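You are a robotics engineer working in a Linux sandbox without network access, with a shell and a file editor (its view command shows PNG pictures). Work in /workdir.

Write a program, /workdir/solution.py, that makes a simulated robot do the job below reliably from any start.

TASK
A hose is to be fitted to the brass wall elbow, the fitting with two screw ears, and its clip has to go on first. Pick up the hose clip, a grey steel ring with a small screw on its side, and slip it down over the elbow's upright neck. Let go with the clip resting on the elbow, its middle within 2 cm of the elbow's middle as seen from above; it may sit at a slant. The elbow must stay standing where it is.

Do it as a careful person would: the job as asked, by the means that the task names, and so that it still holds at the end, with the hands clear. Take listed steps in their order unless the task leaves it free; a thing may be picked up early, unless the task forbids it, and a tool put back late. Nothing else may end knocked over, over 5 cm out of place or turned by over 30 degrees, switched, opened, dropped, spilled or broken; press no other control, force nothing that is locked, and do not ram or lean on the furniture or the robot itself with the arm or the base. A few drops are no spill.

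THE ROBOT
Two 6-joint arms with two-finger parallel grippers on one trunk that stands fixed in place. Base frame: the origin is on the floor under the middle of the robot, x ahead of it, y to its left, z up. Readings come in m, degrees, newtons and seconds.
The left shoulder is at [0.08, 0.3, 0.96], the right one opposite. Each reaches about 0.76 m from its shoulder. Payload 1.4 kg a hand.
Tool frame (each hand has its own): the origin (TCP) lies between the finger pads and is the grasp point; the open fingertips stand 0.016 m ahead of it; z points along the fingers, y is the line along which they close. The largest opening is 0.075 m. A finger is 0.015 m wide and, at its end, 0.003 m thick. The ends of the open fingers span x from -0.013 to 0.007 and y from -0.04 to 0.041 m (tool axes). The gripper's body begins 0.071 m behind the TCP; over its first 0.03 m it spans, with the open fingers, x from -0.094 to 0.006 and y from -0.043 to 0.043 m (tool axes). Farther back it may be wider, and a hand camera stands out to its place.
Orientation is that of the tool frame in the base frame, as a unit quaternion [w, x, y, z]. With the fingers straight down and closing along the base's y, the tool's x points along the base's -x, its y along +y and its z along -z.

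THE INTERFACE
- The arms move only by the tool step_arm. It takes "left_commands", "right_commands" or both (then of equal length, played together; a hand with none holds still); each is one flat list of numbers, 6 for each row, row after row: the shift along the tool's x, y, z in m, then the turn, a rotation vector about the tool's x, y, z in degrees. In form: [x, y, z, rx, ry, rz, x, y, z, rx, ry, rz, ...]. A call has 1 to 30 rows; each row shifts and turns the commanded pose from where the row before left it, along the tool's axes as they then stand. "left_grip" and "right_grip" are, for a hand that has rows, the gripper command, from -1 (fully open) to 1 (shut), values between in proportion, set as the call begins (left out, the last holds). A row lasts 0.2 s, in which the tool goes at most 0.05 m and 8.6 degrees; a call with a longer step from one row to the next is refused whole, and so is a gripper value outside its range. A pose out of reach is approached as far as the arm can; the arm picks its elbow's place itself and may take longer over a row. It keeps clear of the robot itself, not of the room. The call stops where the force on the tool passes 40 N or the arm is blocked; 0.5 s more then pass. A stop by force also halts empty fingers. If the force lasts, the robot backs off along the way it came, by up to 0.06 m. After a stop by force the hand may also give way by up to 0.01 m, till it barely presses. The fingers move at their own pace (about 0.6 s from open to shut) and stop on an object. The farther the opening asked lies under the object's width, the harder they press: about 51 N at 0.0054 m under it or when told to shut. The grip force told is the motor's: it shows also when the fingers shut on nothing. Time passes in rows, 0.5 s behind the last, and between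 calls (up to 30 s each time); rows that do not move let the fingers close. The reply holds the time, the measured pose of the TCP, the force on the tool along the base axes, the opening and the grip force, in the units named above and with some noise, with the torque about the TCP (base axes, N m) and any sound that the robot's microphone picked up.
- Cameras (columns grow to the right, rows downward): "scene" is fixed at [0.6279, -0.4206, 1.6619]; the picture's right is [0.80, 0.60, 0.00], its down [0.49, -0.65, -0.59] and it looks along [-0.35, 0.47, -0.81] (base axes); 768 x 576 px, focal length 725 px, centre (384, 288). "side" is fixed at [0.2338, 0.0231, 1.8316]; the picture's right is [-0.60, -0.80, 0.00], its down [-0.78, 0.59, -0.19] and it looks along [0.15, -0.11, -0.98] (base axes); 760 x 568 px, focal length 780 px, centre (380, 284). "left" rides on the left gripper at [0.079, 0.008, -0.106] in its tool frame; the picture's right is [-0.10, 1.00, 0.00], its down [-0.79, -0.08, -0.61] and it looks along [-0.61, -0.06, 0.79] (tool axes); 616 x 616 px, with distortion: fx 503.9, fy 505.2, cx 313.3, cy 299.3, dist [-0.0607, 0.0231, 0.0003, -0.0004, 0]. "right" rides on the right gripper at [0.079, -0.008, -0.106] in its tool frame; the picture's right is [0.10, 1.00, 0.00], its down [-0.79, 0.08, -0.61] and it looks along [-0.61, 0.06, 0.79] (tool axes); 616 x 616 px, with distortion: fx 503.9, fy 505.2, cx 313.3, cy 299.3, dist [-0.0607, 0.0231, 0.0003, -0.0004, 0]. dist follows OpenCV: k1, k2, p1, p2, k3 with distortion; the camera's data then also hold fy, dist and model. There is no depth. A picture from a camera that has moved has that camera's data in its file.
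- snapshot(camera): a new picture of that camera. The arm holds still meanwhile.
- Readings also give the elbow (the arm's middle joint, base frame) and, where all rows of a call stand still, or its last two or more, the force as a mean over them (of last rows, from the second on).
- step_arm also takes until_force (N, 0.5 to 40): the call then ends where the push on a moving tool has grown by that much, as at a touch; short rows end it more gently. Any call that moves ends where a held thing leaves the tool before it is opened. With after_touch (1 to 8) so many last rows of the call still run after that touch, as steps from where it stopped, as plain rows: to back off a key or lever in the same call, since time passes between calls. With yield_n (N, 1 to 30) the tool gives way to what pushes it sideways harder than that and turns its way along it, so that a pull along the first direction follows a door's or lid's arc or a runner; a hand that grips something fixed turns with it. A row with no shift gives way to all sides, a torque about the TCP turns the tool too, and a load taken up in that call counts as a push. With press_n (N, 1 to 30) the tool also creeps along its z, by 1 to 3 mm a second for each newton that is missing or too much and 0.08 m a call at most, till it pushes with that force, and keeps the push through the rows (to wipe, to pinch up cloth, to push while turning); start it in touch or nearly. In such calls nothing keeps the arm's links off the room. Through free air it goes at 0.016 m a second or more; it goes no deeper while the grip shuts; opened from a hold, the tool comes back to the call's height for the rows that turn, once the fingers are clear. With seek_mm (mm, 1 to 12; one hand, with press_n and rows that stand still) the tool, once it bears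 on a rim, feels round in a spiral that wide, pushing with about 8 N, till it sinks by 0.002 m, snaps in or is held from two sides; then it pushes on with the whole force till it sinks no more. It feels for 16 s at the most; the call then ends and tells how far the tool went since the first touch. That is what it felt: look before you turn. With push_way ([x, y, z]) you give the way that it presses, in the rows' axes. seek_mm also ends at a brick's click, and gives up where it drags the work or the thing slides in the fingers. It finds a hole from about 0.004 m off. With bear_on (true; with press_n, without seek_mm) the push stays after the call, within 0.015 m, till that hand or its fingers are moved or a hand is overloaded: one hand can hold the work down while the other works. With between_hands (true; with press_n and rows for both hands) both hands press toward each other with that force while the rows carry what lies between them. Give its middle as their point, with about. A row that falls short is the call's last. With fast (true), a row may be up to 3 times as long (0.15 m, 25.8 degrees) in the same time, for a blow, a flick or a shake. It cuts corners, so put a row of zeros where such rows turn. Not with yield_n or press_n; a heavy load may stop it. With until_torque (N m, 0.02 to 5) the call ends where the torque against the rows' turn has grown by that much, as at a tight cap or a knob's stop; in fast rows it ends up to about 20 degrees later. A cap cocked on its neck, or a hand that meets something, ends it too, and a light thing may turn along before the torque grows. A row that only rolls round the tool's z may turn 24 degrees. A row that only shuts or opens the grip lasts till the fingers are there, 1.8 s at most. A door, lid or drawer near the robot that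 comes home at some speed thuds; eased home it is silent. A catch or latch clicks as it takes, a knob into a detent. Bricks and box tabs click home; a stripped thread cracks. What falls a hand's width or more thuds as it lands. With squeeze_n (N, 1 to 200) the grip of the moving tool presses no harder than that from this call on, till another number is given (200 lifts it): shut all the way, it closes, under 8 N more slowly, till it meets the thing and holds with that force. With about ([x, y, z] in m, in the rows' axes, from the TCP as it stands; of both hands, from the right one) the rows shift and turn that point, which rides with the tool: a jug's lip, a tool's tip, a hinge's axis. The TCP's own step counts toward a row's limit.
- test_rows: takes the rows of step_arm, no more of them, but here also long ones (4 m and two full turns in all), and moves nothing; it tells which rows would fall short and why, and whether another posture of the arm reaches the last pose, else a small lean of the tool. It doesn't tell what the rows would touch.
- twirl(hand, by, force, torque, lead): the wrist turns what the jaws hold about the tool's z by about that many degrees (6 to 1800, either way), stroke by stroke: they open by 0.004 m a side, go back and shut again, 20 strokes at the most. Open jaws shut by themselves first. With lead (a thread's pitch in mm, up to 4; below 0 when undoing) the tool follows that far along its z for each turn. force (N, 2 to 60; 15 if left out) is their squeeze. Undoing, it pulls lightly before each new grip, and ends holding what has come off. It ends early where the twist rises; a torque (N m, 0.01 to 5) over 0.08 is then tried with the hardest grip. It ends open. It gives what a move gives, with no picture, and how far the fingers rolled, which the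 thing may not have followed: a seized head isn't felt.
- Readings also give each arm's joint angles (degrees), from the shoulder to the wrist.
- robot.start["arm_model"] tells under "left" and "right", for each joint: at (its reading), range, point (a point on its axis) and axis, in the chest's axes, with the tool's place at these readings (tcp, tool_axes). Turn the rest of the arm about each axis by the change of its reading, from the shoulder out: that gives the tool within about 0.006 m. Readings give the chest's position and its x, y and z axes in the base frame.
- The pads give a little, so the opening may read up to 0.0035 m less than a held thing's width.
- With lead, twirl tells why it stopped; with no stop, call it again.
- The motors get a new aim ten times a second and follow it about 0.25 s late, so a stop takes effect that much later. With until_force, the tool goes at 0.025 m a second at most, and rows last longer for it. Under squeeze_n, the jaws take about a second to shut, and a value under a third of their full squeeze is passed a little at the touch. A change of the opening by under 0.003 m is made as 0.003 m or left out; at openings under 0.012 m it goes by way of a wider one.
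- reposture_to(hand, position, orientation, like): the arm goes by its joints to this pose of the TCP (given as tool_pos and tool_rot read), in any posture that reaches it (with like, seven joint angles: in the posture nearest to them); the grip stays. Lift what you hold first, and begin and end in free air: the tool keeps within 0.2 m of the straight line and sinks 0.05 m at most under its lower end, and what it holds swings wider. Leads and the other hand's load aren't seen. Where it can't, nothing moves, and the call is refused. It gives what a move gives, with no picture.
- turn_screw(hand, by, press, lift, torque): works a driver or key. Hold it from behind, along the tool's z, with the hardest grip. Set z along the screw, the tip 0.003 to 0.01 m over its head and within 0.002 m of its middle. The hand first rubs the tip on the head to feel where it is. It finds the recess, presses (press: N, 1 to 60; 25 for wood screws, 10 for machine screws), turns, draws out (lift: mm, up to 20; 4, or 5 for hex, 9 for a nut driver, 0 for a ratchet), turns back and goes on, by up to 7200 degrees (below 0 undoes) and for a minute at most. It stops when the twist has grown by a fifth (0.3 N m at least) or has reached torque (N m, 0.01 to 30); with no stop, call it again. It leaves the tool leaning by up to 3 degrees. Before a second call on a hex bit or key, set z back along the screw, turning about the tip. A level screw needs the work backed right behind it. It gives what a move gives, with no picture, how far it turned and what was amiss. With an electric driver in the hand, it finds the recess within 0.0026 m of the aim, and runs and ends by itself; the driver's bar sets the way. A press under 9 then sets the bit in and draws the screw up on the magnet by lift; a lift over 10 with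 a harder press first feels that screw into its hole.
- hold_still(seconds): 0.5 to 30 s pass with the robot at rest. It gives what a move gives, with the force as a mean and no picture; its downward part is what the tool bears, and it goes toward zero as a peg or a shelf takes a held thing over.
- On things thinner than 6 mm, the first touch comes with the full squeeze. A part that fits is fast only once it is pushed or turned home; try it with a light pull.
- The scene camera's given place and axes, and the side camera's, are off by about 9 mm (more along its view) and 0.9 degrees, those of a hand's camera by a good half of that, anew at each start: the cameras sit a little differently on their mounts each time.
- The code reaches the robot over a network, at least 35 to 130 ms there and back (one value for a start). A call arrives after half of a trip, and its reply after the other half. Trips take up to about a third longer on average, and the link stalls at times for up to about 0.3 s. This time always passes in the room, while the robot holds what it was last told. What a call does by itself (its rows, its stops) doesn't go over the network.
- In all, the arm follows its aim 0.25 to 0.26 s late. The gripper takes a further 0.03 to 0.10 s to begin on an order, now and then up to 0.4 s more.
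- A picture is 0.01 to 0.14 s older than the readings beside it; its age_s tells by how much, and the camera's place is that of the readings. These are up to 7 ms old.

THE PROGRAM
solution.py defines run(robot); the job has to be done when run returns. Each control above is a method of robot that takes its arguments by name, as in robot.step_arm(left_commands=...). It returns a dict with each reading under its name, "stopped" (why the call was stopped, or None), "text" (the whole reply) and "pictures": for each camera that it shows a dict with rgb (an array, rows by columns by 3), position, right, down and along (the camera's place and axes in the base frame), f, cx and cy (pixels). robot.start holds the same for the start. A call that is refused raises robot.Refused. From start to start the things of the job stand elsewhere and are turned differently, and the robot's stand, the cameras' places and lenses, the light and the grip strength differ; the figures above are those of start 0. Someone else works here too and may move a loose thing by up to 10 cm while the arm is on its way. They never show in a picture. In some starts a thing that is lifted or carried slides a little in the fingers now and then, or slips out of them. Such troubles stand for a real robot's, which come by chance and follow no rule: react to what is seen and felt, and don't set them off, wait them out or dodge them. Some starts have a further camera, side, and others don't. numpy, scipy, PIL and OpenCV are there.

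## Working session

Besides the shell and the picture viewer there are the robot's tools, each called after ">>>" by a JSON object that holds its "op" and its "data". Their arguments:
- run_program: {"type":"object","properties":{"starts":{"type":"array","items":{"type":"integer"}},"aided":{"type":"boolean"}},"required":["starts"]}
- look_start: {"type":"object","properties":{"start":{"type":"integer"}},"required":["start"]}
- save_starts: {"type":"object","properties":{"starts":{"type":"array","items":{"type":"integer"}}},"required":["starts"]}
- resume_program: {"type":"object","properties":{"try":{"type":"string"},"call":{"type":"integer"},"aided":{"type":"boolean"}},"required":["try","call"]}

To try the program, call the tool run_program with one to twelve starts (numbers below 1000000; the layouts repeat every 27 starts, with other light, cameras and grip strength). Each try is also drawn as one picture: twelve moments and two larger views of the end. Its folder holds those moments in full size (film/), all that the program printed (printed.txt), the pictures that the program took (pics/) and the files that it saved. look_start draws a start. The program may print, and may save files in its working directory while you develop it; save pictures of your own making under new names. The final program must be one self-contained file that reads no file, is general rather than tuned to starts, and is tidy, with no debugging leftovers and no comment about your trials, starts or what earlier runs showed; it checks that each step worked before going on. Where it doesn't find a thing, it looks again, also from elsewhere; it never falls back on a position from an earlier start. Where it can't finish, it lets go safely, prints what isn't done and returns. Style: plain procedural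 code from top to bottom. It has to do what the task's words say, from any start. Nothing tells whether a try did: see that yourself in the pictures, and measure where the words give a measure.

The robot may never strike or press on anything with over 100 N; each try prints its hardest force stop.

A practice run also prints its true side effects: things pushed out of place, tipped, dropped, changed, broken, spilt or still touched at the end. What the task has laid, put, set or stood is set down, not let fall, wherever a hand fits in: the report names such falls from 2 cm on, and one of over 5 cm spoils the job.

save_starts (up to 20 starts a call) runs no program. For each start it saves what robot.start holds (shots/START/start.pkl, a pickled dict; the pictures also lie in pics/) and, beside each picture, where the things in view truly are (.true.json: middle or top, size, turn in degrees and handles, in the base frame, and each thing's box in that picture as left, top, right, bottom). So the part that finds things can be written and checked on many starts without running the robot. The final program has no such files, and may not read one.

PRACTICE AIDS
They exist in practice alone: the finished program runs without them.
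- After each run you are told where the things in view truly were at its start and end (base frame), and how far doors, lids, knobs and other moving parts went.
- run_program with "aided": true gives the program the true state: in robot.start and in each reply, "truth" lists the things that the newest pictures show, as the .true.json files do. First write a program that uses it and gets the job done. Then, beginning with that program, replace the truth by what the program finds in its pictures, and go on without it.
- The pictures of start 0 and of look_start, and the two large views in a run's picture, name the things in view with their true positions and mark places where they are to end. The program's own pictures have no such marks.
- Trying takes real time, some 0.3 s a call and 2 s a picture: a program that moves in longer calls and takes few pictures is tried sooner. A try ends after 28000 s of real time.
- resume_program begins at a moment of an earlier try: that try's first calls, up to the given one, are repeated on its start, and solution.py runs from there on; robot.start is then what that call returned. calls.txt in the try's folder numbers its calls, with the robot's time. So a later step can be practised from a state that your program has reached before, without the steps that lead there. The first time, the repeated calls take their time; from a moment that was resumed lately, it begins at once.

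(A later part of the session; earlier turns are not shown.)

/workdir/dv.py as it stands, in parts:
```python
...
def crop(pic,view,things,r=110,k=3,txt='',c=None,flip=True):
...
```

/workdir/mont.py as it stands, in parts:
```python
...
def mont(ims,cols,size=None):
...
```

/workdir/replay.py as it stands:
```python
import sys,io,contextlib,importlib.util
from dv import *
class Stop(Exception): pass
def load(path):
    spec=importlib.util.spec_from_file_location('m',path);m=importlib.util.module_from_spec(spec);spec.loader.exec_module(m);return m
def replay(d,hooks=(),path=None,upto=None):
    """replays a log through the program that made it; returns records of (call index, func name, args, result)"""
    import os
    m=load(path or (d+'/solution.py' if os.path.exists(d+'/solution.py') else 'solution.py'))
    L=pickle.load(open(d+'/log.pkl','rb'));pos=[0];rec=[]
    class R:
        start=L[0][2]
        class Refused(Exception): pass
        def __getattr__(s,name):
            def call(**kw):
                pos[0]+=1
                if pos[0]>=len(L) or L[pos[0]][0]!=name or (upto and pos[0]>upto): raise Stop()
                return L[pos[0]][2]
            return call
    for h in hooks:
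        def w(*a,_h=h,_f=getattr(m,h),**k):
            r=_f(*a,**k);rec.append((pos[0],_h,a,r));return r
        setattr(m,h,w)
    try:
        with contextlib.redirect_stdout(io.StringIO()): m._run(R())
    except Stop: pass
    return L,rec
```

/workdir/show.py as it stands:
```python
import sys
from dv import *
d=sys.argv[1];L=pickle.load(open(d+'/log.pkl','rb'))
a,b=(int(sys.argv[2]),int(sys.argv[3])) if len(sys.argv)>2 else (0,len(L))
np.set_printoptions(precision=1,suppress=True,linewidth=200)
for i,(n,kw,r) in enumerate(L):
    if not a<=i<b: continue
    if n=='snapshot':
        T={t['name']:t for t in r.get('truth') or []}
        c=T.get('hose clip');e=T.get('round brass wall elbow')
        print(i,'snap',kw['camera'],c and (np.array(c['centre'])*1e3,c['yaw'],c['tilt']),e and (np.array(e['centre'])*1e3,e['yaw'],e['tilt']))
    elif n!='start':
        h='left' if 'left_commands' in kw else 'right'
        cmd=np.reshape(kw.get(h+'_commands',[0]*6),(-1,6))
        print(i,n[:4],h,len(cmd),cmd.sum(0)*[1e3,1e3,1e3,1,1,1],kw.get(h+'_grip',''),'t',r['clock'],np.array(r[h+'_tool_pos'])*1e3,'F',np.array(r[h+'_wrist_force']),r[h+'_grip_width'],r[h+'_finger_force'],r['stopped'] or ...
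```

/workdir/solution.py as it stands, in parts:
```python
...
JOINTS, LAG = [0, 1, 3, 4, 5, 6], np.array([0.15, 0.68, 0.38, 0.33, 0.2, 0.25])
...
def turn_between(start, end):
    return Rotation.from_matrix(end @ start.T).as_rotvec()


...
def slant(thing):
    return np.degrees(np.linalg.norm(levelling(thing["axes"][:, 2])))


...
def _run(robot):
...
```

```bash
cd /workdir && cat > t85.py <<'E'
# align steps of a run: what was seen, tilt and rise
from replay import *
np.set_printoptions(precision=1,suppress=True,linewidth=200)
d=sys.argv[1];a,b=int(sys.argv[2]),int(sys.argv[3]);show=list(map(int,sys.argv[4:]))
m=load(d+'/solution.py');L=pickle.load(open(d+'/log.pkl','rb'));pos=[0];ims=[];last={}
class R:
    start=L[0][2]
    class Refused(Exception): pass
    def __getattr__(s,name):
        def call(**kw):
            pos[0]+=1
            if pos[0]>b or L[pos[0]][0]!=name: raise Stop()
            return L[pos[0]][2]
        return call
al=m.align;lk=m.look
def look(*x): last['v']=lk(*x);return last['v']
def align(arm,thing,h):
    r=al(arm,thing,h);i=pos[0]
    if i>=a:
        print(i,'seen',thing['centre']*1e3,'slant %.1f score %.2f'%(slant(thing),thing['score']),'-> tilt',np.degrees(turn_between(np.eye(3),arm['tilt'])),'rise %.1f'%(arm['rise']*1e3),'shift',np.median(arm['shifts'],axis=0)*1e3,np.array(arm['reading'][arm['hand']+'_joint angles'])[JOINTS])
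        if i in show:
            pic=list(L[i][2]['pictures'].values())[0];ims.append(crop(pic,last['v'],[(clip_edges if h<.02 else elbow_edges,thing)],r=100,k=2,txt=str(i)))
    return r
m.align=align;m.look=look
try: m._run(R())
except Stop: pass
if ims: cv2.imwrite('v/a.png',mont(ims,4))
E
OMP_NUM_THREADS=1 python t85.py runs/025_start233 0 84 39 41 43 50 56 58 60 81; python show.py runs/025_start233 22 30 | cut -c1-150
```

```text
7 seen [ 481.1 -243.4  958.6] slant 11.5 score 0.57 -> tilt [ 0.1 11.5  0. ] rise -12.6 shift [-2.3 -4.5  5.4] [ 7.2  7.4 86.6 63.3 90.2  0.8]
10 seen [ 561.6 -265.4  919.8] slant 2.3 score 0.51 -> tilt [ 2.1 12.6  0. ] rise -21.5 shift [-2.2 -4.5  5.1] [ 5.  17.5 73.8 55.8 90.6 -0.8]
Reaching for the clip with the right hand.
  at [ 0.6 -0.3] 22 42
12 seen [ 560.3 -255.3  911.3] slant 0.2 score 0.58 -> tilt [ 2.  12.7  0. ] rise -23.1 shift [-2.1 -4.4  4.8] [  8.6  21.1  75.2  51.6 102.3  20.8]
  fingertips 74.3 mm over the counter, 9.8 mm off the way, score 0.58
14 seen [ 561.6 -256.6  910.6] slant 0.2 score 0.67 -> tilt [ 2.1 12.7  0. ] rise -23.9 shift [-2.1 -4.4  4.8] [  8.3  26.8  71.8  48.8 102.2  20.8]
  fingertips 52.9 mm over the counter, 3.1 mm off the way, score 0.67
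16 seen [ 563.4 -258.1  909.7] slant 0.1 score 0.72 -> tilt [ 2.2 12.7  0. ] rise -23.9 shift [-2.1 -4.4  4.8] [  7.4  29.7  72.9  44.7 102.   20.1]
  fingertips 29.1 mm over the counter, 2.8 mm off the way, score 0.72
19 seen [ 563.8 -258.3  909.8] slant 0.1 score 0.74 -> tilt [ 2.2 12.6  0. ] rise -24.0 shift [-2.1 -4.4  4.8] [  7.3  31.1  73.3  43.  102.   19.8]
  fingertips 18.0 mm over the counter, 1.5 mm off the way, score 0.74
21 seen [ 564.1 -258.5  909.8] slant 0.1 score 0.73 -> tilt [ 2.3 12.7  0. ] rise -24.2 shift [-2.1 -4.4  4.8] [  7.1  31.3  74.3  41.5 101.9  19.7]
  fingertips 12.4 mm over the counter, 1.3 mm off the way, score 0.73
23 seen [ 564.6 -258.9  911.1] slant 0.0 score 0.73 -> tilt [ 2.3 12.7  0. ] rise -25.6 shift [-2.1 -4.4  4.8] [  7.   31.2  76.2  40.1 101.9  19.4]
  fingertips 2.2 mm over the counter, 1.8 mm off the way, score 0.73
  TOSS 1
The clip is not in the fingers.
39 seen [ 648.6 -224.8  924. ] slant 0.9 score 0.47 -> tilt [ 2.  11.9  0. ] rise -40.9 shift [-2.1 -4.4  4.8] [ 8.3 33.5 48.7 59.7 94.6 -0.6]
Reaching for the clip with the right hand.
  at [ 0.7 -0.2] 31 90
41 seen [ 646.5 -218.2  899.6] slant 1.0 score 0.49 -> tilt [ 1.3 11.1  0. ] rise -31.6 shift [-2.1 -4.4  4.8] [ 14.6  40.3  45.8  57.4 112.6  30.3]
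  fingertips 77.6 mm over the counter, 7.8 mm off the way, score 0.49
43 seen [ 661.2 -221.6  926.7] slant 2.2 score 0.53 -> tilt [ 0.8 13.3  0. ] rise -47.3 shift [-2.1 -4.4  4.8] [ 13.4  47.1  39.4  55.9 111.9  31. ]
  fingertips 39.6 mm over the counter, 19.9 mm off the way, score 0.53
The clip is not where it was, or the way to it is blocked.
Reaching for the clip with the right hand.
  at [ 0.7 -0.2] 34 90
50 seen [ 621.6 -220.6  868.8] slant 5.9 score 0.54 -> tilt [1.9 7.6 0. ] rise -9.3 shift [-2.1 -4.4  4.8] [ 15.8  35.8  51.9  51.2 114.1  30.7]
The clip is not where it was, or the way to it is blocked.
Reaching for the clip with the right hand.
  at [ 0.6 -0.2] 31 162
The clip is not where it was, or the way to it is blocked.
56 seen [ 654.9 -226.4  936.5] slant 2.8 score 0.48 -> tilt [ 2.4 10.3  0. ] rise -32.5 shift [-2.1 -4.4  4.8] [ 7.6 37.5 45.4 61.5 92.7 -1.1]
Reaching for the clip with the right hand.
  at [ 0.7 -0.2] 31 90
58 seen [ 650.5 -217.4  910.7] slant 1.4 score 0.48 -> tilt [ 1.3 11.1  0. ] rise -33.1 shift [-2.1 -4.4  4.8] [ 14.7  41.3  42.5  60.4 112.5  30.9]
  fingertips 80.6 mm over the counter, 7.8 mm off the way, score 0.48
60 seen [ 666.5 -221.2  938.2] slant 4.1 score 0.50 -> tilt [ 0.5 15.1  0. ] rise -58.8 shift [-2.1 -4.4  4.8] [ 13.7  48.5  37.3  57.7 112.1  30. ]
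  fingertips 24.0 mm over the counter, 41.5 mm off the way, score 0.50
The clip is not where it was, or the way to it is blocked.
Reaching for the clip with the right hand.
  at [ 0.7 -0.2] 34 90
The clip is not where it was, or the way to it is blocked.
73 seen [ 659.9 -227.5  922. ] slant 1.4 score 0.46 -> tilt [ 1.9 15.4  0. ] rise -71.0 shift [-2.1 -4.4  4.8] [ 6.8 38.6 34.  67.  92.2  0.6]
Reaching for the clip with the right hand.
  at [ 0.7 -0.2] 34 90
The clip is not where it was, or the way to it is blocked.
79 seen [ 632.7 -225.6  870.9] slant 5.1 score 0.51 -> tilt [ 1.8 10.3  0. ] rise -38.1 shift [-2.1 -4.4  4.8] [ 8.4 32.2 43.3 60.5 94.4 -0.9]
Reaching for the clip with the right hand.
  at [ 0.6 -0.2] 31 90
81 seen [ 652.4 -217.9  906.2] slant 1.2 score 0.47 -> tilt [ 1.5 11.4  0. ] rise -33.4 shift [-2.1 -4.4  4.8] [ 14.8  41.6  41.1  62.3 112.5  32.1]
  fingertips 81.9 mm over the counter, 9.5 mm off the way, score 0.47
83 seen [ 606.6 -233.7  908.8] slant 2.0 score 0.62 -> tilt [0.4 9.7 0. ] rise -32.7 shift [-2.1 -4.4  4.8] [ 13.6  47.1  40.6  56.7 112.1  31.5]
The clip is not where it was, or the way to it is blocked.
Reaching for the clip with the right hand.
  at [ 0.6 -0.2] 22 162
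22 step right 2 [-2.6 -0.7 -5.3 -0.4 -1.2  0.3]  t 37.7 [ 561.1 -258.4  944.9] F [9.  1.3 1.9] 0.065 0.0 
23 snap right (array([ 564., -268.,  906.]), 36.0, 0) (array([ 460., -245.,  917.]), -130.0, 0)
24 step right 3 [0. 0. 0. 0. 0. 0.] 1.0 t 40.5 [ 561.  -258.6  945.3] F [1.  1.2 0.8] 0.0408 23.0 
25 hold right 1 [0. 0. 0. 0. 0. 0.]  t 41.8 [ 561.  -258.6  945.4] F [ 1.4  0.9 -1. ] 0.0408 23.0 
26 snap right (array([ 564., -269.,  907.]), 36.0, 1) (array([ 460., -245.,  917.]), -130.0, 0)
27 step right 6 [-35.9   1.2 -51.5  -0.   -0.1   0. ]  t 44.0 [ 560.6 -258.9 1016.1] F [-8.6 -1.2 -3.1] 0.0408 22.8 
28 step right 17 [ -6.4 -15.8  19.6 -62.3 -14.5  47.1]  t 47.9 [ 576.8 -271.3  999.2] F [0.9 0.9 2.1] 0.0408 23.3 
29 step right 2 [  6.6 -30.1   0.1   1.    0.3   0.9]  t 48.9 [ 576.1 -270.3  980.8] F [-0.6 -0.2  6.7] 0.0408 22.9 
```

View /workdir/v/a.png

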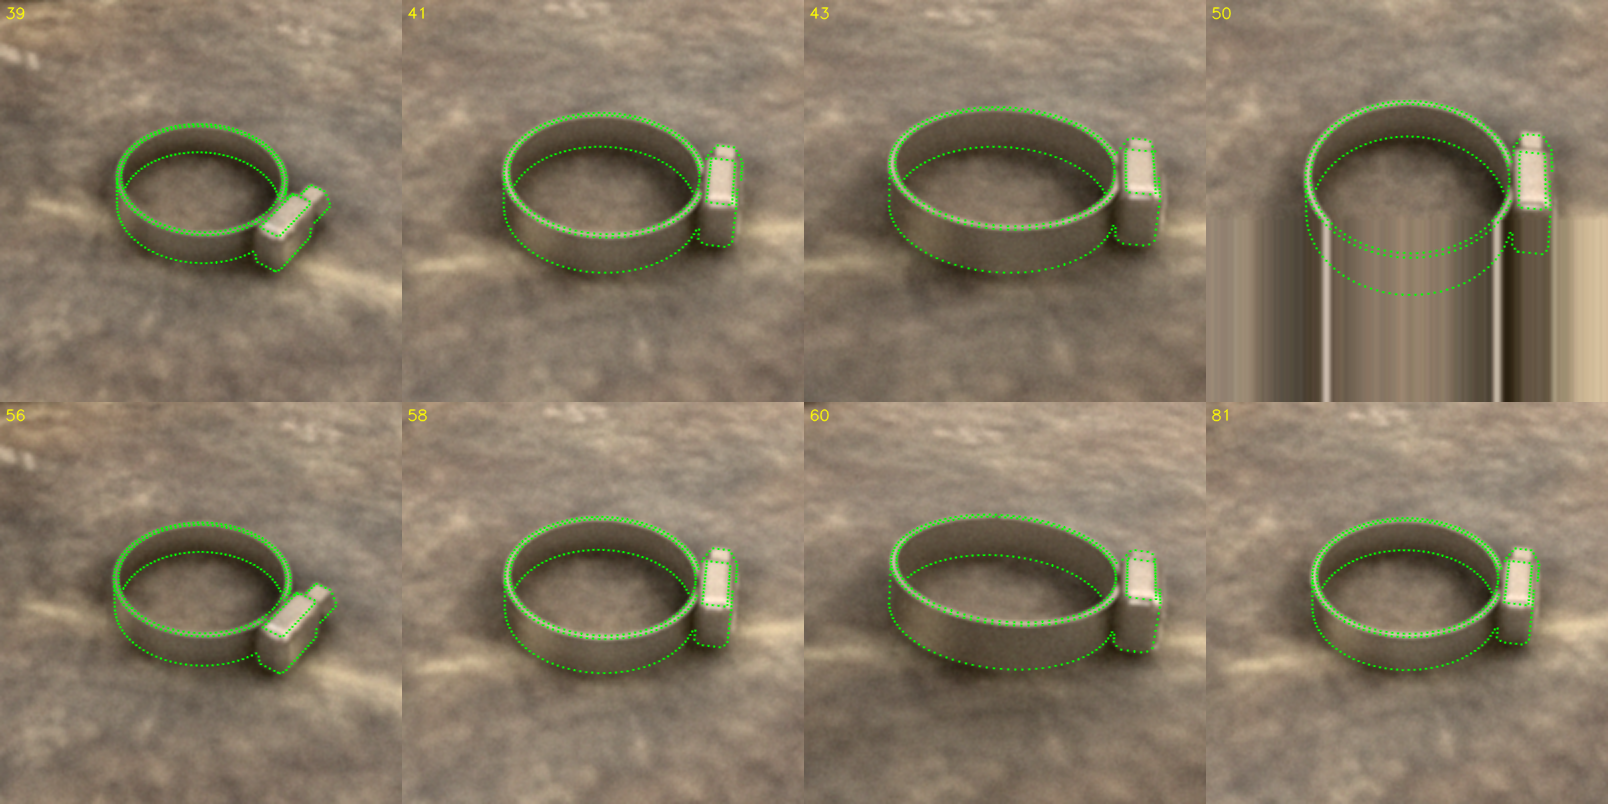

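```bash
cd /workdir && cat src/a_head.py && cat src/c_arm.py
```

```text
"""Slips the hose clip over the upright neck of the brass wall elbow.

Both parts are found by fitting their outlines to the pictures. The hand camera guides the grasp and the
fitting step by step, since the arm's own readings are less exact than the play between ring and neck.
Lengths are in metres and angles in degrees, unless a rotation vector is meant.
"""
from itertools import product

import cv2
import numpy as np
from scipy.spatial.transform import Rotation

UP = np.array([0.0, 0.0, 1.0])
COUNTER = 0.90
WORK_AREA = np.array([[0.30, -0.52], [0.80, 0.52]])

# The clip's frame lies in the middle of its upper rim, with x toward the screw.
RING_OUTER, RING_INNER, BAND, RIM_HEIGHT, STANDING_HEIGHT = 0.021, 0.020, 0.0086, 0.0097, 0.023
# The elbow's frame lies in the middle of its top face, with x along the side outlet.
COLLAR, ELBOW_SPAN, ELBOW_HEIGHT, OUTLET_HEIGHT = 0.01588, 0.027, 0.0335, 0.021

# The lowest corner of the fingers, in the tool frame.
TIP = np.array([0.006, 0.0, 0.016])
FULL_OPENING, LOOSE_OPENING, SQUEEZE = 0.075, 0.064, 25
# The joints that move, and how far friction makes each of them trail its command.
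JOINTS, LAG = [0, 1, 3, 4, 5, 6], np.array([0.15, 0.68, 0.38, 0.33, 0.2, 0.25])

# Heights over the counter: of the fingertips for looking and for the grasp, and of the carried ring's lower edge.
SURVEY_HEIGHT, LOOK_HEIGHT, GRASP_HEIGHT, CARRY_HEIGHT = 0.18, 0.11, 0.0015, 0.062
# Places that the hand cameras look at to cover the counter within reach.
SURVEY = [(0.6, -0.08), (0.58, -0.3), (0.45, -0.3), (0.45, -0.08), (0.45, 0.12), (0.45, 0.32), (0.58, 0.32), (0.6, 0.12)]
# How far the hand may lean outward: more lean gives more reach, but brings the camera down to the counter.
LEANS = range(22, 50, 3)
# The most that the arm's readings may be tilted, and the most that the clip may slide and tip in the fingers.
MOST_TILT, MOST_SLIDE, MOST_TIP = 18, 0.0045, 12
ATTEMPTS = 12
# Where the ring is aimed, ahead of the neck's middle and beside it, each time that it has met the neck's top.
AIMS = 0.0015 * np.array([[0, 0], [1, 0], [-1, 0], [2, 0], [-2, 0], [0, 1], [0, -1]])

# What a picture shows on the inner side of an edge.
EITHER, LIGHTER, DARKER, BRASS = 0, 1, -1, 2


# ---------------------------------------------------------------- geometry

def turn(vector):
    return Rotation.from_rotvec(vector).as_matrix()


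def turn_between(start, end):
    return Rotation.from_matrix(end @ start.T).as_rotvec()


def angle_between(start, end):
    return np.degrees(np.linalg.norm(turn_between(start, end)))


def yawed(angle):
    return turn(np.radians(angle) * UP)


def levelling(normal):
    """The shortest rotation vector that sets a normal upright."""
    return np.cross(normal, UP) / np.sinc(np.arccos(np.clip(normal[2], -0.99, 1)) / np.pi)


def slant(thing):
    return np.degrees(np.linalg.norm(levelling(thing["axes"][:, 2])))


def level(angle):
    return np.array([np.cos(np.radians(angle)), np.sin(np.radians(angle)), 0.0])


def bearing(vector):
    return np.degrees(np.arctan2(vector[1], vector[0]))


def wrapped(angle):
    return (angle + 180) % 360 - 180


def apart(one, other):
    """Distance as seen from above."""
    return np.linalg.norm((one - other)[..., :2], axis=-1)


def at_height(point, height):
    return np.array([point[0], point[1], COUNTER + height])


def placed(thing, points):
    return thing["centre"] + points @ thing["axes"].T


def relative(thing, frame):
    return {"centre": (thing["centre"] - frame["centre"]) @ frame["axes"], "axes": frame["axes"].T @ thing["axes"]}


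def carried(thing, frame):
    return {"centre": placed(frame, thing["centre"]), "axes": frame["axes"] @ thing["axes"]}


def circle(radius, z, x=0.0, y=0.0):
    angle = np.radians(np.arange(0, 360, 7.5))
    return np.column_stack([x + radius * np.cos(angle), y + radius * np.sin(angle), np.full(len(angle), z)])


def box(xs, ys, zs):
    return np.array([[x, y, z] for x in xs for y in ys for z in zs])


# ---------------------------------------------------------------- shapes, as convex parts

RING = np.vstack([circle(RING_OUTER, 0), circle(RING_OUTER, -BAND)])
HOUSING = np.vstack([box((0.021, 0.028), (-0.0068, 0.0068), (-0.0002, -0.0092)),
                     box((0.0222, 0.0268), (-0.008, 0.008), (-0.0002, -0.0092)),
                     box((0.0222, 0.0268), (-0.0068, 0.0068), (0.001, -0.0104))])
HOUSING_TOP = box((0.0219, 0.0271), (-0.0074, 0.0074), (0.0008,))
SCREW_HEAD = np.vstack([circle(0.004, y, 0.0248, -0.0043)[::8, [0, 2, 1]] for y in (0.008, 0.0146)])
CLIP_PARTS = [np.roll(RING.reshape(2, -1, 3), k, 1)[:, :2].reshape(-1, 3) for k in range(len(RING) // 2)] + [HOUSING, SCREW_HEAD]
ELBOW_PARTS = [
    np.vstack([circle(COLLAR, 0), circle(0.0154, -0.0074)]),
    np.vstack([circle(0.01185, -0.003), circle(0.01185, -0.0191), circle(0.0107, -0.0304)]),
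    np.vstack([circle(0.0103, x, -0.0225)[:, ::-1] for x in (0, 0.0249)]),
    np.vstack([circle(radius, z, 0, y) for z in (-0.0297, -0.0328)
               for radius, y in ((0.0068, 0.0197), (0.0068, -0.0197), (0.0101, 0))]),
]
BORE = circle(0.01, -0.0003)
EAR_HOLES = [circle(0.0033, -0.0297, 0, y) for y in (0.0197, -0.0197)]
FINGER = np.vstack([box((0.006, -0.004), (0.0003, 0.0026), (0.016,)), box((0.007, -0.015), (0, 0.0072), (-0.009,))])
UNDERSIDE = np.array([0.0, 0.0, -RIM_HEIGHT])
# The parts of the half-open hand that come lowest, in the tool frame: fingers and camera.
LOW_PARTS = np.vstack([box((0.006, -0.004), (-0.035, 0.035), (0.016,)), box((0.007, -0.015), (-0.04, 0.04), (-0.009,)),
                       box((0.007,), (-0.046, 0.046), (-0.03, -0.05)), box((0.065, 0.093), (-0.02, 0, 0.02), (-0.096, -0.12))])


def finger(side, opening):
    return (FINGER + [0, opening / 2, 0]) * [1, side, 1]


# ---------------------------------------------------------------- the arms

def new_arm(robot, hand):
    """An arm's joint model and readings. `tilt`, `rise` and `shifts` hold the errors that its camera shows in them."""
    model = robot.start["arm_model"][hand]
    chest, axes = np.array(robot.start["chest position"]), np.array(robot.start["chest axes"]).T
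    arm = {"hand": hand, "reading": robot.start, "parked": False, "tilt": np.eye(3), "rise": 0.0, "shifts": [], "lag": np.zeros(6),
           "rest": np.array(model["at"])[JOINTS], "range": np.array(model["range"])[JOINTS],
           "pivots": chest + np.array(model["point"])[JOINTS] @ axes.T, "spindles": np.array(model["axis"])[JOINTS] @ axes.T,
           "tcp": chest + axes @ model["tcp"], "tool": Rotation.from_matrix(axes @ np.array(model["tool_axes"]).T).as_matrix()}
    view = view_of(robot.start["pictures"][hand])
    return dict(arm, camera=relative({"centre": view["eye"], "axes": view["axes"].T}, hand_of(arm)))


def opening_of(arm):
    return arm["reading"][arm["hand"] + "_grip_width"]


def hand_of(arm):
    """The tool frame as read, corrected in tilt and height."""
    w, x, y, z = arm["reading"][arm["hand"] + "_tool_rot"]
    return {"centre": arm["reading"][arm["hand"] + "_tool_pos"] + arm["rise"] * UP,
            "axes": arm["tilt"] @ Rotation.from_quat([x, y, z, w]).as_matrix()}


def tip_height(arm):
    return placed(hand_of(arm), TIP)[2] - COUNTER


def outward(arm, point):
    return bearing(point - arm["pivots"][0])


def hand_axes(heading, lean):
    """Fingers down and leaning toward a heading, closing across it, with the camera behind them."""
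    cos, sin = np.cos(np.radians(lean)), np.sin(np.radians(lean))
    x, z = -cos * level(heading) - sin * UP, sin * level(heading) - cos * UP
    return np.column_stack([x, np.cross(z, x), z])


def hand_over(point, heading, lean, height):
    """The fingertips at a height over a point, drawn back enough for the camera to keep that point in sight."""
    axes, back = hand_axes(heading, lean), max(0, height - 0.025) * np.tan(np.radians(lean + 15))
    return {"centre": at_height(point, height) - back * level(heading) - axes @ TIP, "axes": axes}


def forward(arm, joints):
    axes, shift, pivots, spindles = np.eye(3), np.zeros(3), [], []
    turns = turn(arm["spindles"] * np.radians(joints - arm["rest"])[:, None])
    for pivot, spindle, own in zip(arm["pivots"], arm["spindles"], turns):
        pivots.append(axes @ pivot + shift)
        spindles.append(axes @ spindle)
        shift, axes = shift + axes @ (pivot - own @ pivot), axes @ own
    tcp = axes @ arm["tcp"] + shift
    return tcp, axes @ arm["tool"], np.vstack([np.cross(spindles, tcp - pivots).T, np.transpose(spindles)])


def reaches(arm, hand, bend=30):
    """Whether the arm gets to a pose with its joints clear of their stops and its middle joint still bent that much."""
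    low, high = arm["range"].T + [[4], [-4]]
    low[2] = bend
    joints, weight = arm["rest"], np.repeat([1, 0.2], 3)
    for _ in range(20):
        tcp, axes, jacobian = forward(arm, joints)
        error = weight * np.r_[hand["centre"] - arm["rise"] * UP - tcp, turn_between(arm["tilt"] @ axes, hand["axes"])]
        if np.linalg.norm(error) < 2e-4:
            return True
        jacobian = weight[:, None] * jacobian
        step = np.degrees(np.linalg.solve(jacobian.T @ jacobian + 1e-5 * np.eye(6), jacobian.T @ error))
        joints = np.clip(joints + step * min(1, 20 / np.abs(step).max()), low, high)
    return False


def slack(arm, step):
    """The extra step that takes up the lag of the joints that a step turns round (shift and rotation vector, base axes)."""
    jacobian = forward(arm, np.array(arm["reading"][arm["hand"] + "_joint angles"])[JOINTS])[2]
    turns = np.degrees(np.linalg.lstsq(jacobian, step, rcond=None)[0])
    extra = np.minimum(1, np.abs(turns) / 0.3) * (LAG * np.sign(turns) - arm["lag"])
    arm["lag"] = np.clip(arm["lag"] + extra + turns, -LAG, LAG)
    return jacobian @ np.radians(extra)


def move(robot, arm, goal, point=TIP, pace=0.025):
    """Commands the step from the measured pose to the goal, so repeated calls work off sag and friction.

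    A slight turn is left out; `point` (tool frame) then still goes where the goal has it. False if stopped or refused.
    """
    hand = hand_of(arm)
    spin = hand["axes"].T @ turn_between(hand["axes"], goal["axes"])
    if np.degrees(np.linalg.norm(spin)) < 1.5:
        spin = np.zeros(3)
    shift = placed(goal, point) - hand["axes"] @ turn(spin) @ point - hand["centre"]
    count = int(min(28, max(np.linalg.norm(shift) / pace, np.degrees(np.linalg.norm(spin)) / 5))) + 1
    axes = arm["tilt"].T @ hand["axes"]
    extra = slack(arm, np.r_[shift, axes @ spin])
    rows = [np.r_[extra[:3] @ axes, np.degrees(extra[3:] @ axes)]]
    rows += [np.r_[shift @ axes @ turn(spin * k / count), np.degrees(spin)] / count for k in range(count)]
    try:
        arm["reading"] = robot.step_arm(**{arm["hand"] + "_commands": np.ravel(rows).tolist()})
    except robot.Refused:
        return False
    arm["parked"] = False
    if arm["reading"]["stopped"]:
        arm["reading"], arm["lag"] = robot.hold_still(seconds=1.5), np.zeros(6)
        return False
    return True


def shift_hand(robot, arm, shift):
    hand = hand_of(arm)
    return move(robot, arm, dict(hand, centre=hand["centre"] + shift), pace=0.004)


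def set_opening(robot, arm, opening):
    arm["reading"] = robot.step_arm(**{arm["hand"] + "_commands": [0.0] * 18, arm["hand"] + "_grip": 1 - 2 * opening / FULL_OPENING},
                                    squeeze_n=SQUEEZE)


def rise_to(robot, arm, height):
    """Lifts the fingertips to a height, drawing them in as far as the shorter reach up there demands."""
    for _ in range(3):
        hand, missing = hand_of(arm), height - tip_height(arm)
        if missing > 0.005:
            back = -level(outward(arm, hand["centre"]))
            goals = [dict(hand, centre=hand["centre"] + missing * (UP + share * back)) for share in (0, 0.2, 0.4, 0.6)]
            move(robot, arm, next((goal for goal in goals if reaches(arm, goal, bend=36)), goals[-1]), pace=0.012)


def park(robot, arm):
    """Takes the hand out of the other arm's way and out of the cameras' sight of the counter."""
    if not arm["parked"]:
        rise_to(robot, arm, 0.07)
        heading = 12 * np.sign(arm["pivots"][0][1])
        move(robot, arm, {"centre": at_height(arm["pivots"][0] + 0.22 * level(heading), 0.11), "axes": hand_axes(heading, 15)}, pace=0.035)
        arm["parked"] = True


def make_room(robot, arms, arm):
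    for other in arms:
        if other is not arm:
            park(robot, other)


def look(robot, arm):
    """A view from the hand camera, in the frame of hand_of."""
    view = view_of(robot.snapshot(camera=arm["hand"])["pictures"][arm["hand"]])
    hand = hand_of(arm)
    camera = carried(arm["camera"], hand)
    view.update(eye=camera["centre"], axes=camera["axes"].T, doubt=(0.02, 0.015, 0.1, 0.3), pitches=range(-15, 16, 3))
    shift = camera_shift(view, hand) if opening_of(arm) > FULL_OPENING - 0.001 else None
    if shift is not None:
        arm["shifts"].append(shift)
    if arm["shifts"]:
        view["eye"] = view["eye"] + hand["axes"] @ np.median(arm["shifts"], axis=0)
    return view


def align(arm, thing, height):
    """Corrects the arm's readings so that a thing seen on the counter stands level and at its height; returns it so."""
    in_hand = relative(thing, hand_of(arm))
    arm["tilt"] = turn(levelling(turn(levelling(thing["axes"][:, 2])) @ arm["tilt"][:, 2])).T
    arm["rise"] += COUNTER + height - carried(in_hand, hand_of(arm))["centre"][2]
    return dict(thing, **carried(in_hand, hand_of(arm)))
```

```bash
cd /workdir && cat src/d_job.py
```

```text
# ---------------------------------------------------------------- searching

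def look_at(robot, arms, point, height=LOOK_HEIGHT):
    """Brings the nearest hand's camera over a point of the counter. Returns the arm and its view, or None twice."""
    for arm in sorted(arms, key=lambda arm: apart(arm["pivots"][0], point) + 0.08 * arm["parked"]):
        for lean in LEANS:
            goal = hand_over(point, outward(arm, point), lean, height)
            if reaches(arm, goal):
                make_room(robot, arms, arm)
                rise_to(robot, arm, CARRY_HEIGHT)
                move(robot, arm, goal)
                return arm, as_far_as(look(robot, arm), point)
    return None, None


def fixed_views(robot):
    for camera in ("side", "scene"):
        if camera in robot.start["pictures"]:
            yield view_of(robot.snapshot(camera=camera)["pictures"][camera])


def views_of_counter(robot, arms):
    """Views from ever more places: the fixed cameras, the same with the arms out of the way, then the hands."""
    yield from fixed_views(robot)
    for arm in arms:
        park(robot, arm)
    yield from fixed_views(robot)
    for x, y in SURVEY:
        arm, view = look_at(robot, arms, np.array([x, y, COUNTER]), SURVEY_HEIGHT)
        if arm:
            yield view


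def search(robot, arms, spot, height):
    """Finds a thing that lies level on the counter and confirms it from close by. None if it shows nowhere."""
    for view in views_of_counter(robot, arms):
        hint = spot(view)
        arm, view = look_at(robot, arms, hint["centre"]) if hint else (None, None)
        thing = arm and spot(view)
        if thing and slant(thing) < MOST_TILT:
            return align(arm, thing, height)
    return None


# ---------------------------------------------------------------- picking the clip up

def grasp_pose(clip, grasp, height):
    """The hand on its way to a grasp across the ring; `turn` is its heading, counted from the screw's."""
    heading = bearing(clip["axes"][:, 0]) + grasp["turn"]
    middle = placed(clip, np.array([0.0035 * (abs(grasp["turn"]) == 90), 0, 0]))
    return hand_over(middle - 0.0015 * level(heading), heading, grasp["lean"], height)


def clearance(hand, elbow):
    points = placed(hand, LOW_PARTS)
    return np.maximum(apart(points, elbow["centre"]) - ELBOW_SPAN, points[:, 2] - elbow["centre"][2]).min()


def plan_grasp(arms, clip, elbow):
    """The most upright grasp within reach that misses the elbow, best by an arm that can also fit the clip.

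    The screw lies ahead of the fingers, behind them or flat against one, since at other angles it would twist the ring out.
    """
    options = []
    for arm, lean in product(arms, LEANS):
        fitting = hand_over(elbow["centre"], outward(arm, elbow["centre"]), lean, 0)
        fits_too = reaches(arm, dict(fitting, centre=fitting["centre"] + 0.048 * UP))
        cost = lean + max(0, lean - 37) + 4 * arm["parked"] + 50 * (not fits_too)
        for angle in (*range(-28, 43, 5), *range(162, 213, 5), -90, 90):
            grasp = {"arm": arm, "lean": lean, "turn": angle}
            aside = abs(wrapped(bearing(clip["axes"][:, 0]) + angle - outward(arm, clip["centre"])))
            room = aside < 75 and min(clearance(grasp_pose(clip, grasp, height), elbow) for height in (0, 0.025, 0.04))
            if room > 0.002:
                options.append((cost + 0.25 * aside + 4 * (abs(angle) == 90) + 1500 * max(0, 0.02 - room), grasp))
    grasps = [grasp for _, grasp in sorted(options, key=lambda option: option[0])]
    return next((grasp for grasp in grasps if reaches(grasp["arm"], grasp_pose(clip, grasp, 0.025))), None)


def come_down_on_clip(robot, clip, grasp):
    """Lowers the open fingers round the clip, looking after each step.

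    Returns whether they got there, and the clip as last seen (None if it is gone).
    """
    arm, height = grasp["arm"], 0.08
    for _ in range(20):
        if not move(robot, arm, grasp_pose(clip, grasp, height), pace=0.025 if height > 0.05 else 0.006):
            break
        seen = follow_clip(as_far_as(look(robot, arm), clip["centre"]), clip)
        if not seen or slant(seen) > MOST_TILT:
            return False, None
        moved = apart(seen["centre"], clip["centre"]) > 0.025 or angle_between(seen["axes"], clip["axes"]) > 20
        clip = align(arm, seen, RIM_HEIGHT)
        if moved or not reaches(arm, grasp_pose(clip, grasp, 0.01), bend=22):
            break
        height = tip_height(arm)
        off = apart(placed(hand_of(arm), TIP), placed(grasp_pose(clip, grasp, height), TIP))
        print(f"  fingertips {1000 * height:.1f} mm over the counter, {1000 * off:.1f} mm off the way, score {seen['score']:.2f}")  # dev
        if height < GRASP_HEIGHT + 0.0017 and off < 0.003:
            return True, clip
        if height < 0.05 and opening_of(arm) > LOOSE_OPENING + 0.004:
            set_opening(robot, arm, LOOSE_OPENING)
        floor = GRASP_HEIGHT if off < 0.004 else min(0.018, height)
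        height = max(floor, min(floor + 0.55 * (height - floor), height - 0.003))
    return False, clip


def holds(arm):
    """Whether the fingers stand as far apart as the ring is wide, with or without its screw."""
    return 0.034 < opening_of(arm) < 0.054


def held_clip(arm):
    return carried(arm["held"], hand_of(arm))


def held_well(arm, view):
    """Brings the clip's pose in the hand up to date. False if it doesn't show near where it was grasped."""
    clip = follow_held(view, held_clip(arm))
    print(f"  held {clip and round(clip['score'], 2)}", clip and np.round(1000 * (relative(clip, hand_of(arm))["centre"] - arm["grasped"]["centre"]), 1), clip and round(angle_between(relative(clip, hand_of(arm))["axes"], arm["grasped"]["axes"])))  # dev
    if not clip:
        return False
    arm["held"] = relative(clip, hand_of(arm))
    return (np.linalg.norm(arm["held"]["centre"] - arm["grasped"]["centre"]) < MOST_SLIDE
            and angle_between(arm["held"]["axes"], arm["grasped"]["axes"]) < MOST_TIP)


def close_and_lift(robot, arm, clip):
    """Shuts the fingers on the clip and lifts it. Returns whether it came along."""
    set_opening(robot, arm, 0)
    arm["reading"] = robot.hold_still(seconds=0.8)
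    if holds(arm):
        clip = follow_clip(as_far_as(look(robot, arm), clip["centre"]), clip) or clip
        arm["held"] = arm["grasped"] = relative(clip, hand_of(arm))
        rise_to(robot, arm, CARRY_HEIGHT)
    return holds(arm)


def let_go(robot, arm):
    if opening_of(arm) < LOOSE_OPENING - 0.004:
        set_opening(robot, arm, LOOSE_OPENING)
    rise_to(robot, arm, CARRY_HEIGHT)
    if opening_of(arm) < FULL_OPENING - 0.004:
        set_opening(robot, arm, FULL_OPENING)


# ---------------------------------------------------------------- a clip that has landed on its edge

def search_standing(robot, arm, origin, elbow):
    """Looks from several sides for the ring on its edge, along the way that it was carried from `origin`."""
    for share, aside in product((0.15, 0.7), (0, 0.07, -0.07)):
        point = origin + share * (elbow["centre"] - origin)
        _, view = look_at(robot, [arm], point + aside * level(outward(arm, point) + 90), 0.13)
        ring = view and spot_standing_ring(view, point, 0.13)
        if ring:
            return ring
    return None


def plan_push(arm, ring, elbow):
    """Hand poses for a push across a standing ring's top: clear of the elbow, and best toward the counter's middle."""
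    middle, normal = placed(ring, -BAND / 2 * UP), level(bearing(ring["axes"][:, 2]))
    inward = normal * np.copysign(1, normal[0] * (WORK_AREA[:, 0].mean() - middle[0]))
    for way, lean in product((inward, -inward), LEANS):
        start, end = middle - 0.035 * way, middle + 0.018 * way
        low = [hand_over(point, outward(arm, middle), lean, 0.025) for point in (start, end)]
        poses = [dict(low[0], centre=low[0]["centre"] + 0.04 * UP), *low]
        if (apart(np.array([start, middle, end]), elbow["centre"]).min() > 0.045
                and all(reaches(arm, pose) and clearance(pose, elbow) > 0 for pose in poses)):
            return poses
    return None


def lay_flat(robot, arm, origin, elbow):
    """Tips the clip over if it stands on its edge. Returns whether there was such a clip to push."""
    ring = search_standing(robot, arm, origin, elbow)
    poses = ring and plan_push(arm, ring, elbow)
    print("  standing", ring and (np.round(ring["centre"], 3), round(ring["score"], 2), round(bearing(ring["axes"][:, 2]))), bool(poses))  # dev
    if poses:
        print("The clip stands on its edge; tipping it over.")
        set_opening(robot, arm, 0.02)
        for pose, pace in zip(poses, (0.025, 0.012, 0.005)):
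            if not move(robot, arm, pose, pace=pace):
                break
        rise_to(robot, arm, CARRY_HEIGHT)
        set_opening(robot, arm, FULL_OPENING)
    return bool(poses)


# ---------------------------------------------------------------- fitting the clip

def carry_pose(arm, point, height):
    """The hand with the ring's lower edge at a height over a point: level, or tipped slightly if the reach needs that."""
    held, heading = arm["held"], outward(arm, point)
    axes = hand_axes(heading, np.degrees(np.arctan2(-held["axes"][0, 2], -held["axes"][2, 2])))
    axes = turn(levelling(axes @ held["axes"][:, 2])) @ axes
    place = at_height(point, height) - 0.5 * max(0, height - 0.048) * level(heading)
    for tipped in (0, 3, 6, 9):
        tipped_axes = turn(np.radians(tipped) * level(heading - 90)) @ axes
        hand = {"centre": place - tipped_axes @ placed(held, UNDERSIDE), "axes": tipped_axes}
        if reaches(arm, hand, bend=24):
            return hand
    return None


def put_down(robot, arm, origin, elbow):
    """Lowers the clip to the counter on the way that it came from `origin`, as near the elbow as is safe and in reach."""
    arm["held"] = arm["grasped"]
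    back, length = level(bearing(origin - elbow["centre"])), apart(origin, elbow["centre"])
    rise_to(robot, arm, CARRY_HEIGHT)
    for way in (*np.arange(0.12, length, 0.02), length):
        poses = [carry_pose(arm, elbow["centre"] + way * back, height) for height in (CARRY_HEIGHT, 0.03, 0.015, 0.007, 0.003)]
        if all(poses) and (way == length or clearance(poses[-1], elbow) > 0.02):
            for pose in (*poses, poses[-1]):
                if holds(arm):
                    move(robot, arm, pose, placed(arm["held"], UNDERSIDE), pace=0.012)
            return


def hover_over_neck(robot, arm, elbow):
    """Carries the ring to above the neck and levels it there. Returns whether it got there with the elbow in sight."""
    height = CARRY_HEIGHT
    for _ in range(6):
        goal = carry_pose(arm, elbow["centre"], height)
        if not goal or not move(robot, arm, goal, placed(arm["held"], UNDERSIDE), pace=0.02) or not holds(arm):
            break
        view = look(robot, arm)
        if not held_well(arm, view):
            break
        seen = spot_elbow(behind(view, held_clip(arm), CLIP_PARTS))
        if not seen or slant(seen) > MOST_TILT:
            height += 0.012
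            continue
        elbow.update(align(arm, seen, ELBOW_HEIGHT))
        goal, hand = carry_pose(arm, elbow["centre"], 0.052), hand_of(arm)
        if goal and apart(goal["centre"], hand["centre"]) < 0.015 and angle_between(goal["axes"], hand["axes"]) < 2.3:
            return True
        height = 0.056
    return False


def follow_elbow(arm, view, elbow):
    """Brings the elbow's pose up to date from a view past the held clip. False if it doesn't show."""
    view = behind(view, held_clip(arm), CLIP_PARTS)
    seen = best_of([fit(view, elbow_edges, elbow, reach, (0.003, 0.003, 0.02, 0.05)) for reach in (0.001, 0.003)], 0.33)
    if seen:
        elbow.update(align(arm, seen, ELBOW_HEIGHT))
    return bool(seen)


def gap_over(arm, elbow):
    """How high the ring's lower edge is over the top of the neck."""
    return (placed(held_clip(arm), UNDERSIDE) - elbow["centre"])[2]


def lower_over_neck(robot, arm, elbow):
    """Steers the ring over the neck and down to the outlet, looking after each step. Returns whether it got there.

    `pushed` is how far the hand was told to sink while the ring did not, which tells that the ring bears on something.
    """
    ahead, depth = level(outward(arm, elbow["centre"])), ELBOW_HEIGHT - OUTLET_HEIGHT
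    misses, pushed, past_collar = 0, 0.0, False
    for _ in range(60):
        aim = elbow["centre"] + AIMS[misses] @ [ahead, np.cross(UP, ahead)]
        error = (aim - placed(held_clip(arm), UNDERSIDE)) * [1, 1, 0]
        gap, off = gap_over(arm, elbow), np.linalg.norm(error)
        print(f"  gap {1000 * gap:.1f} off {1000 * error @ ahead:.1f} {1000 * error @ np.cross(UP, ahead):.1f} slant {slant(held_clip(arm)):.1f} pushed {1000 * pushed:.1f} score {elbow['score']:.2f}")  # dev
        past_collar = gap < -0.008 and off < 0.007
        if gap < -0.003:
            if off > 0.007 or pushed > (0.004 if past_collar else 0.015) or gap < 0.001 - depth:
                break
            sink = min(0.005, gap + depth + 0.001)
        elif pushed > 0.008 and gap < 0.002:
            misses, sink = misses + 1, -pushed - 0.007
            error, pushed = 0 * error, 0.0
            if misses == len(AIMS):
                break
        elif gap > 0.006:
            sink = max(0.003, 0.5 * (gap - 0.003))
        elif off < 0.001 or (gap < -0.001 and off < 0.002):
            sink = 0.004
        else:
            sink = 0.5 * (gap - 0.004)
        if not shift_hand(robot, arm, error - sink * UP) or not holds(arm):
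            break
        view = look(robot, arm)
        if not held_well(arm, behind(view, elbow, ELBOW_PARTS[:2])) or not follow_elbow(arm, view, elbow):
            break
        sunk = gap - gap_over(arm, elbow)
        pushed = max(0, pushed + sink - sunk) if gap - sunk < 0.0015 and sunk < 0.002 else 0.0
    if past_collar:
        # A finger that still presses on the outlet would drag the elbow along as it opens.
        shift_hand(robot, arm, (pushed + 0.0015) * UP)
    return past_collar


def slip_over_neck(robot, arm, elbow):
    """Takes the lifted clip down round the neck, drawing back and coming again if it catches."""
    for _ in range(3):
        if not (holds(arm) and held_well(arm, look(robot, arm)) and hover_over_neck(robot, arm, elbow)):
            break
        if lower_over_neck(robot, arm, elbow):
            return True
        rise_to(robot, arm, 0.05)
    return False


def is_fitted(robot, arms, elbow, least):
    """Looks from two heights whether the clip lies round the neck of the standing elbow, with at least that score."""
    for height in (0.07, LOOK_HEIGHT):
        arm, view = look_at(robot, arms, elbow["centre"], height)
        seen = arm and (best_of([fit(view, elbow_edges, elbow, 0.004)], 0.42) or spot_elbow(view))
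        clip = seen and slant(seen) < MOST_TILT and clip_on_neck(view, seen, least)
        if seen and is_hooked(view, seen):
            print("The clip hangs on the top of the neck.")
            break
        if clip:
            print(f"The clip rests round the neck, {1000 * apart(clip['centre'], seen['centre']):.0f} mm off its middle.")
            print(f"  score {clip['score']:.2f}")  # dev
            return True
    return False


# ---------------------------------------------------------------- the job

def do_job(robot, arms):
    """Fits the clip, starting over after each setback. Returns None when it is done, else what is left undone."""
    elbow = clip = arm = origin = None
    for _ in range(ATTEMPTS):
        elbow = elbow or search(robot, arms, spot_elbow, ELBOW_HEIGHT)
        if not elbow:
            return "the elbow was not found, so the clip is not on it"
        clip = clip or search(robot, arms, spot_clip, RIM_HEIGHT)
        if not clip:
            if origin is not None:
                make_room(robot, arms, arm)
                if lay_flat(robot, arm, origin, elbow):
                    continue
            return None if is_fitted(robot, arms, elbow, 0.42) else "the clip neither lies on the counter nor sits round the neck"
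        grasp = plan_grasp(arms, clip, elbow)
        if not grasp:
            print("No hand can get round the clip where it lies.")
            clip = None
            continue

        arm, origin = grasp["arm"], clip["centre"]
        print(f"Reaching for the clip with the {arm['hand']} hand.")
        print("  at", np.round(clip["centre"][:2], 3), grasp["lean"], grasp["turn"])  # dev
        make_room(robot, arms, arm)
        rise_to(robot, arm, CARRY_HEIGHT)
        arrived, clip = come_down_on_clip(robot, clip, grasp)
        if not arrived:
            print("The clip is not where it was, or the way to it is blocked.")
            let_go(robot, arm)
            continue

        origin = clip["centre"]
        lowered = close_and_lift(robot, arm, clip) and slip_over_neck(robot, arm, elbow)
        if not holds(arm):
            print("The clip is not in the fingers.")
        elif not lowered:
            print("The clip cannot be fitted as it is held; setting it down.")
            put_down(robot, arm, origin, elbow)
            elbow = None
        let_go(robot, arm)
        if lowered and is_fitted(robot, arms, elbow, 0.29):
            return None
        clip = None
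    return "the clip could not be put on the elbow"


def run(robot):
    arms = [new_arm(robot, hand) for hand in ("left", "right")]
    for arm in arms:
        park(robot, arm)
    undone = do_job(robot, arms)
    for arm in arms:
        park(robot, arm)
    print(f"Not done: {undone}." if undone else "Done.")
```

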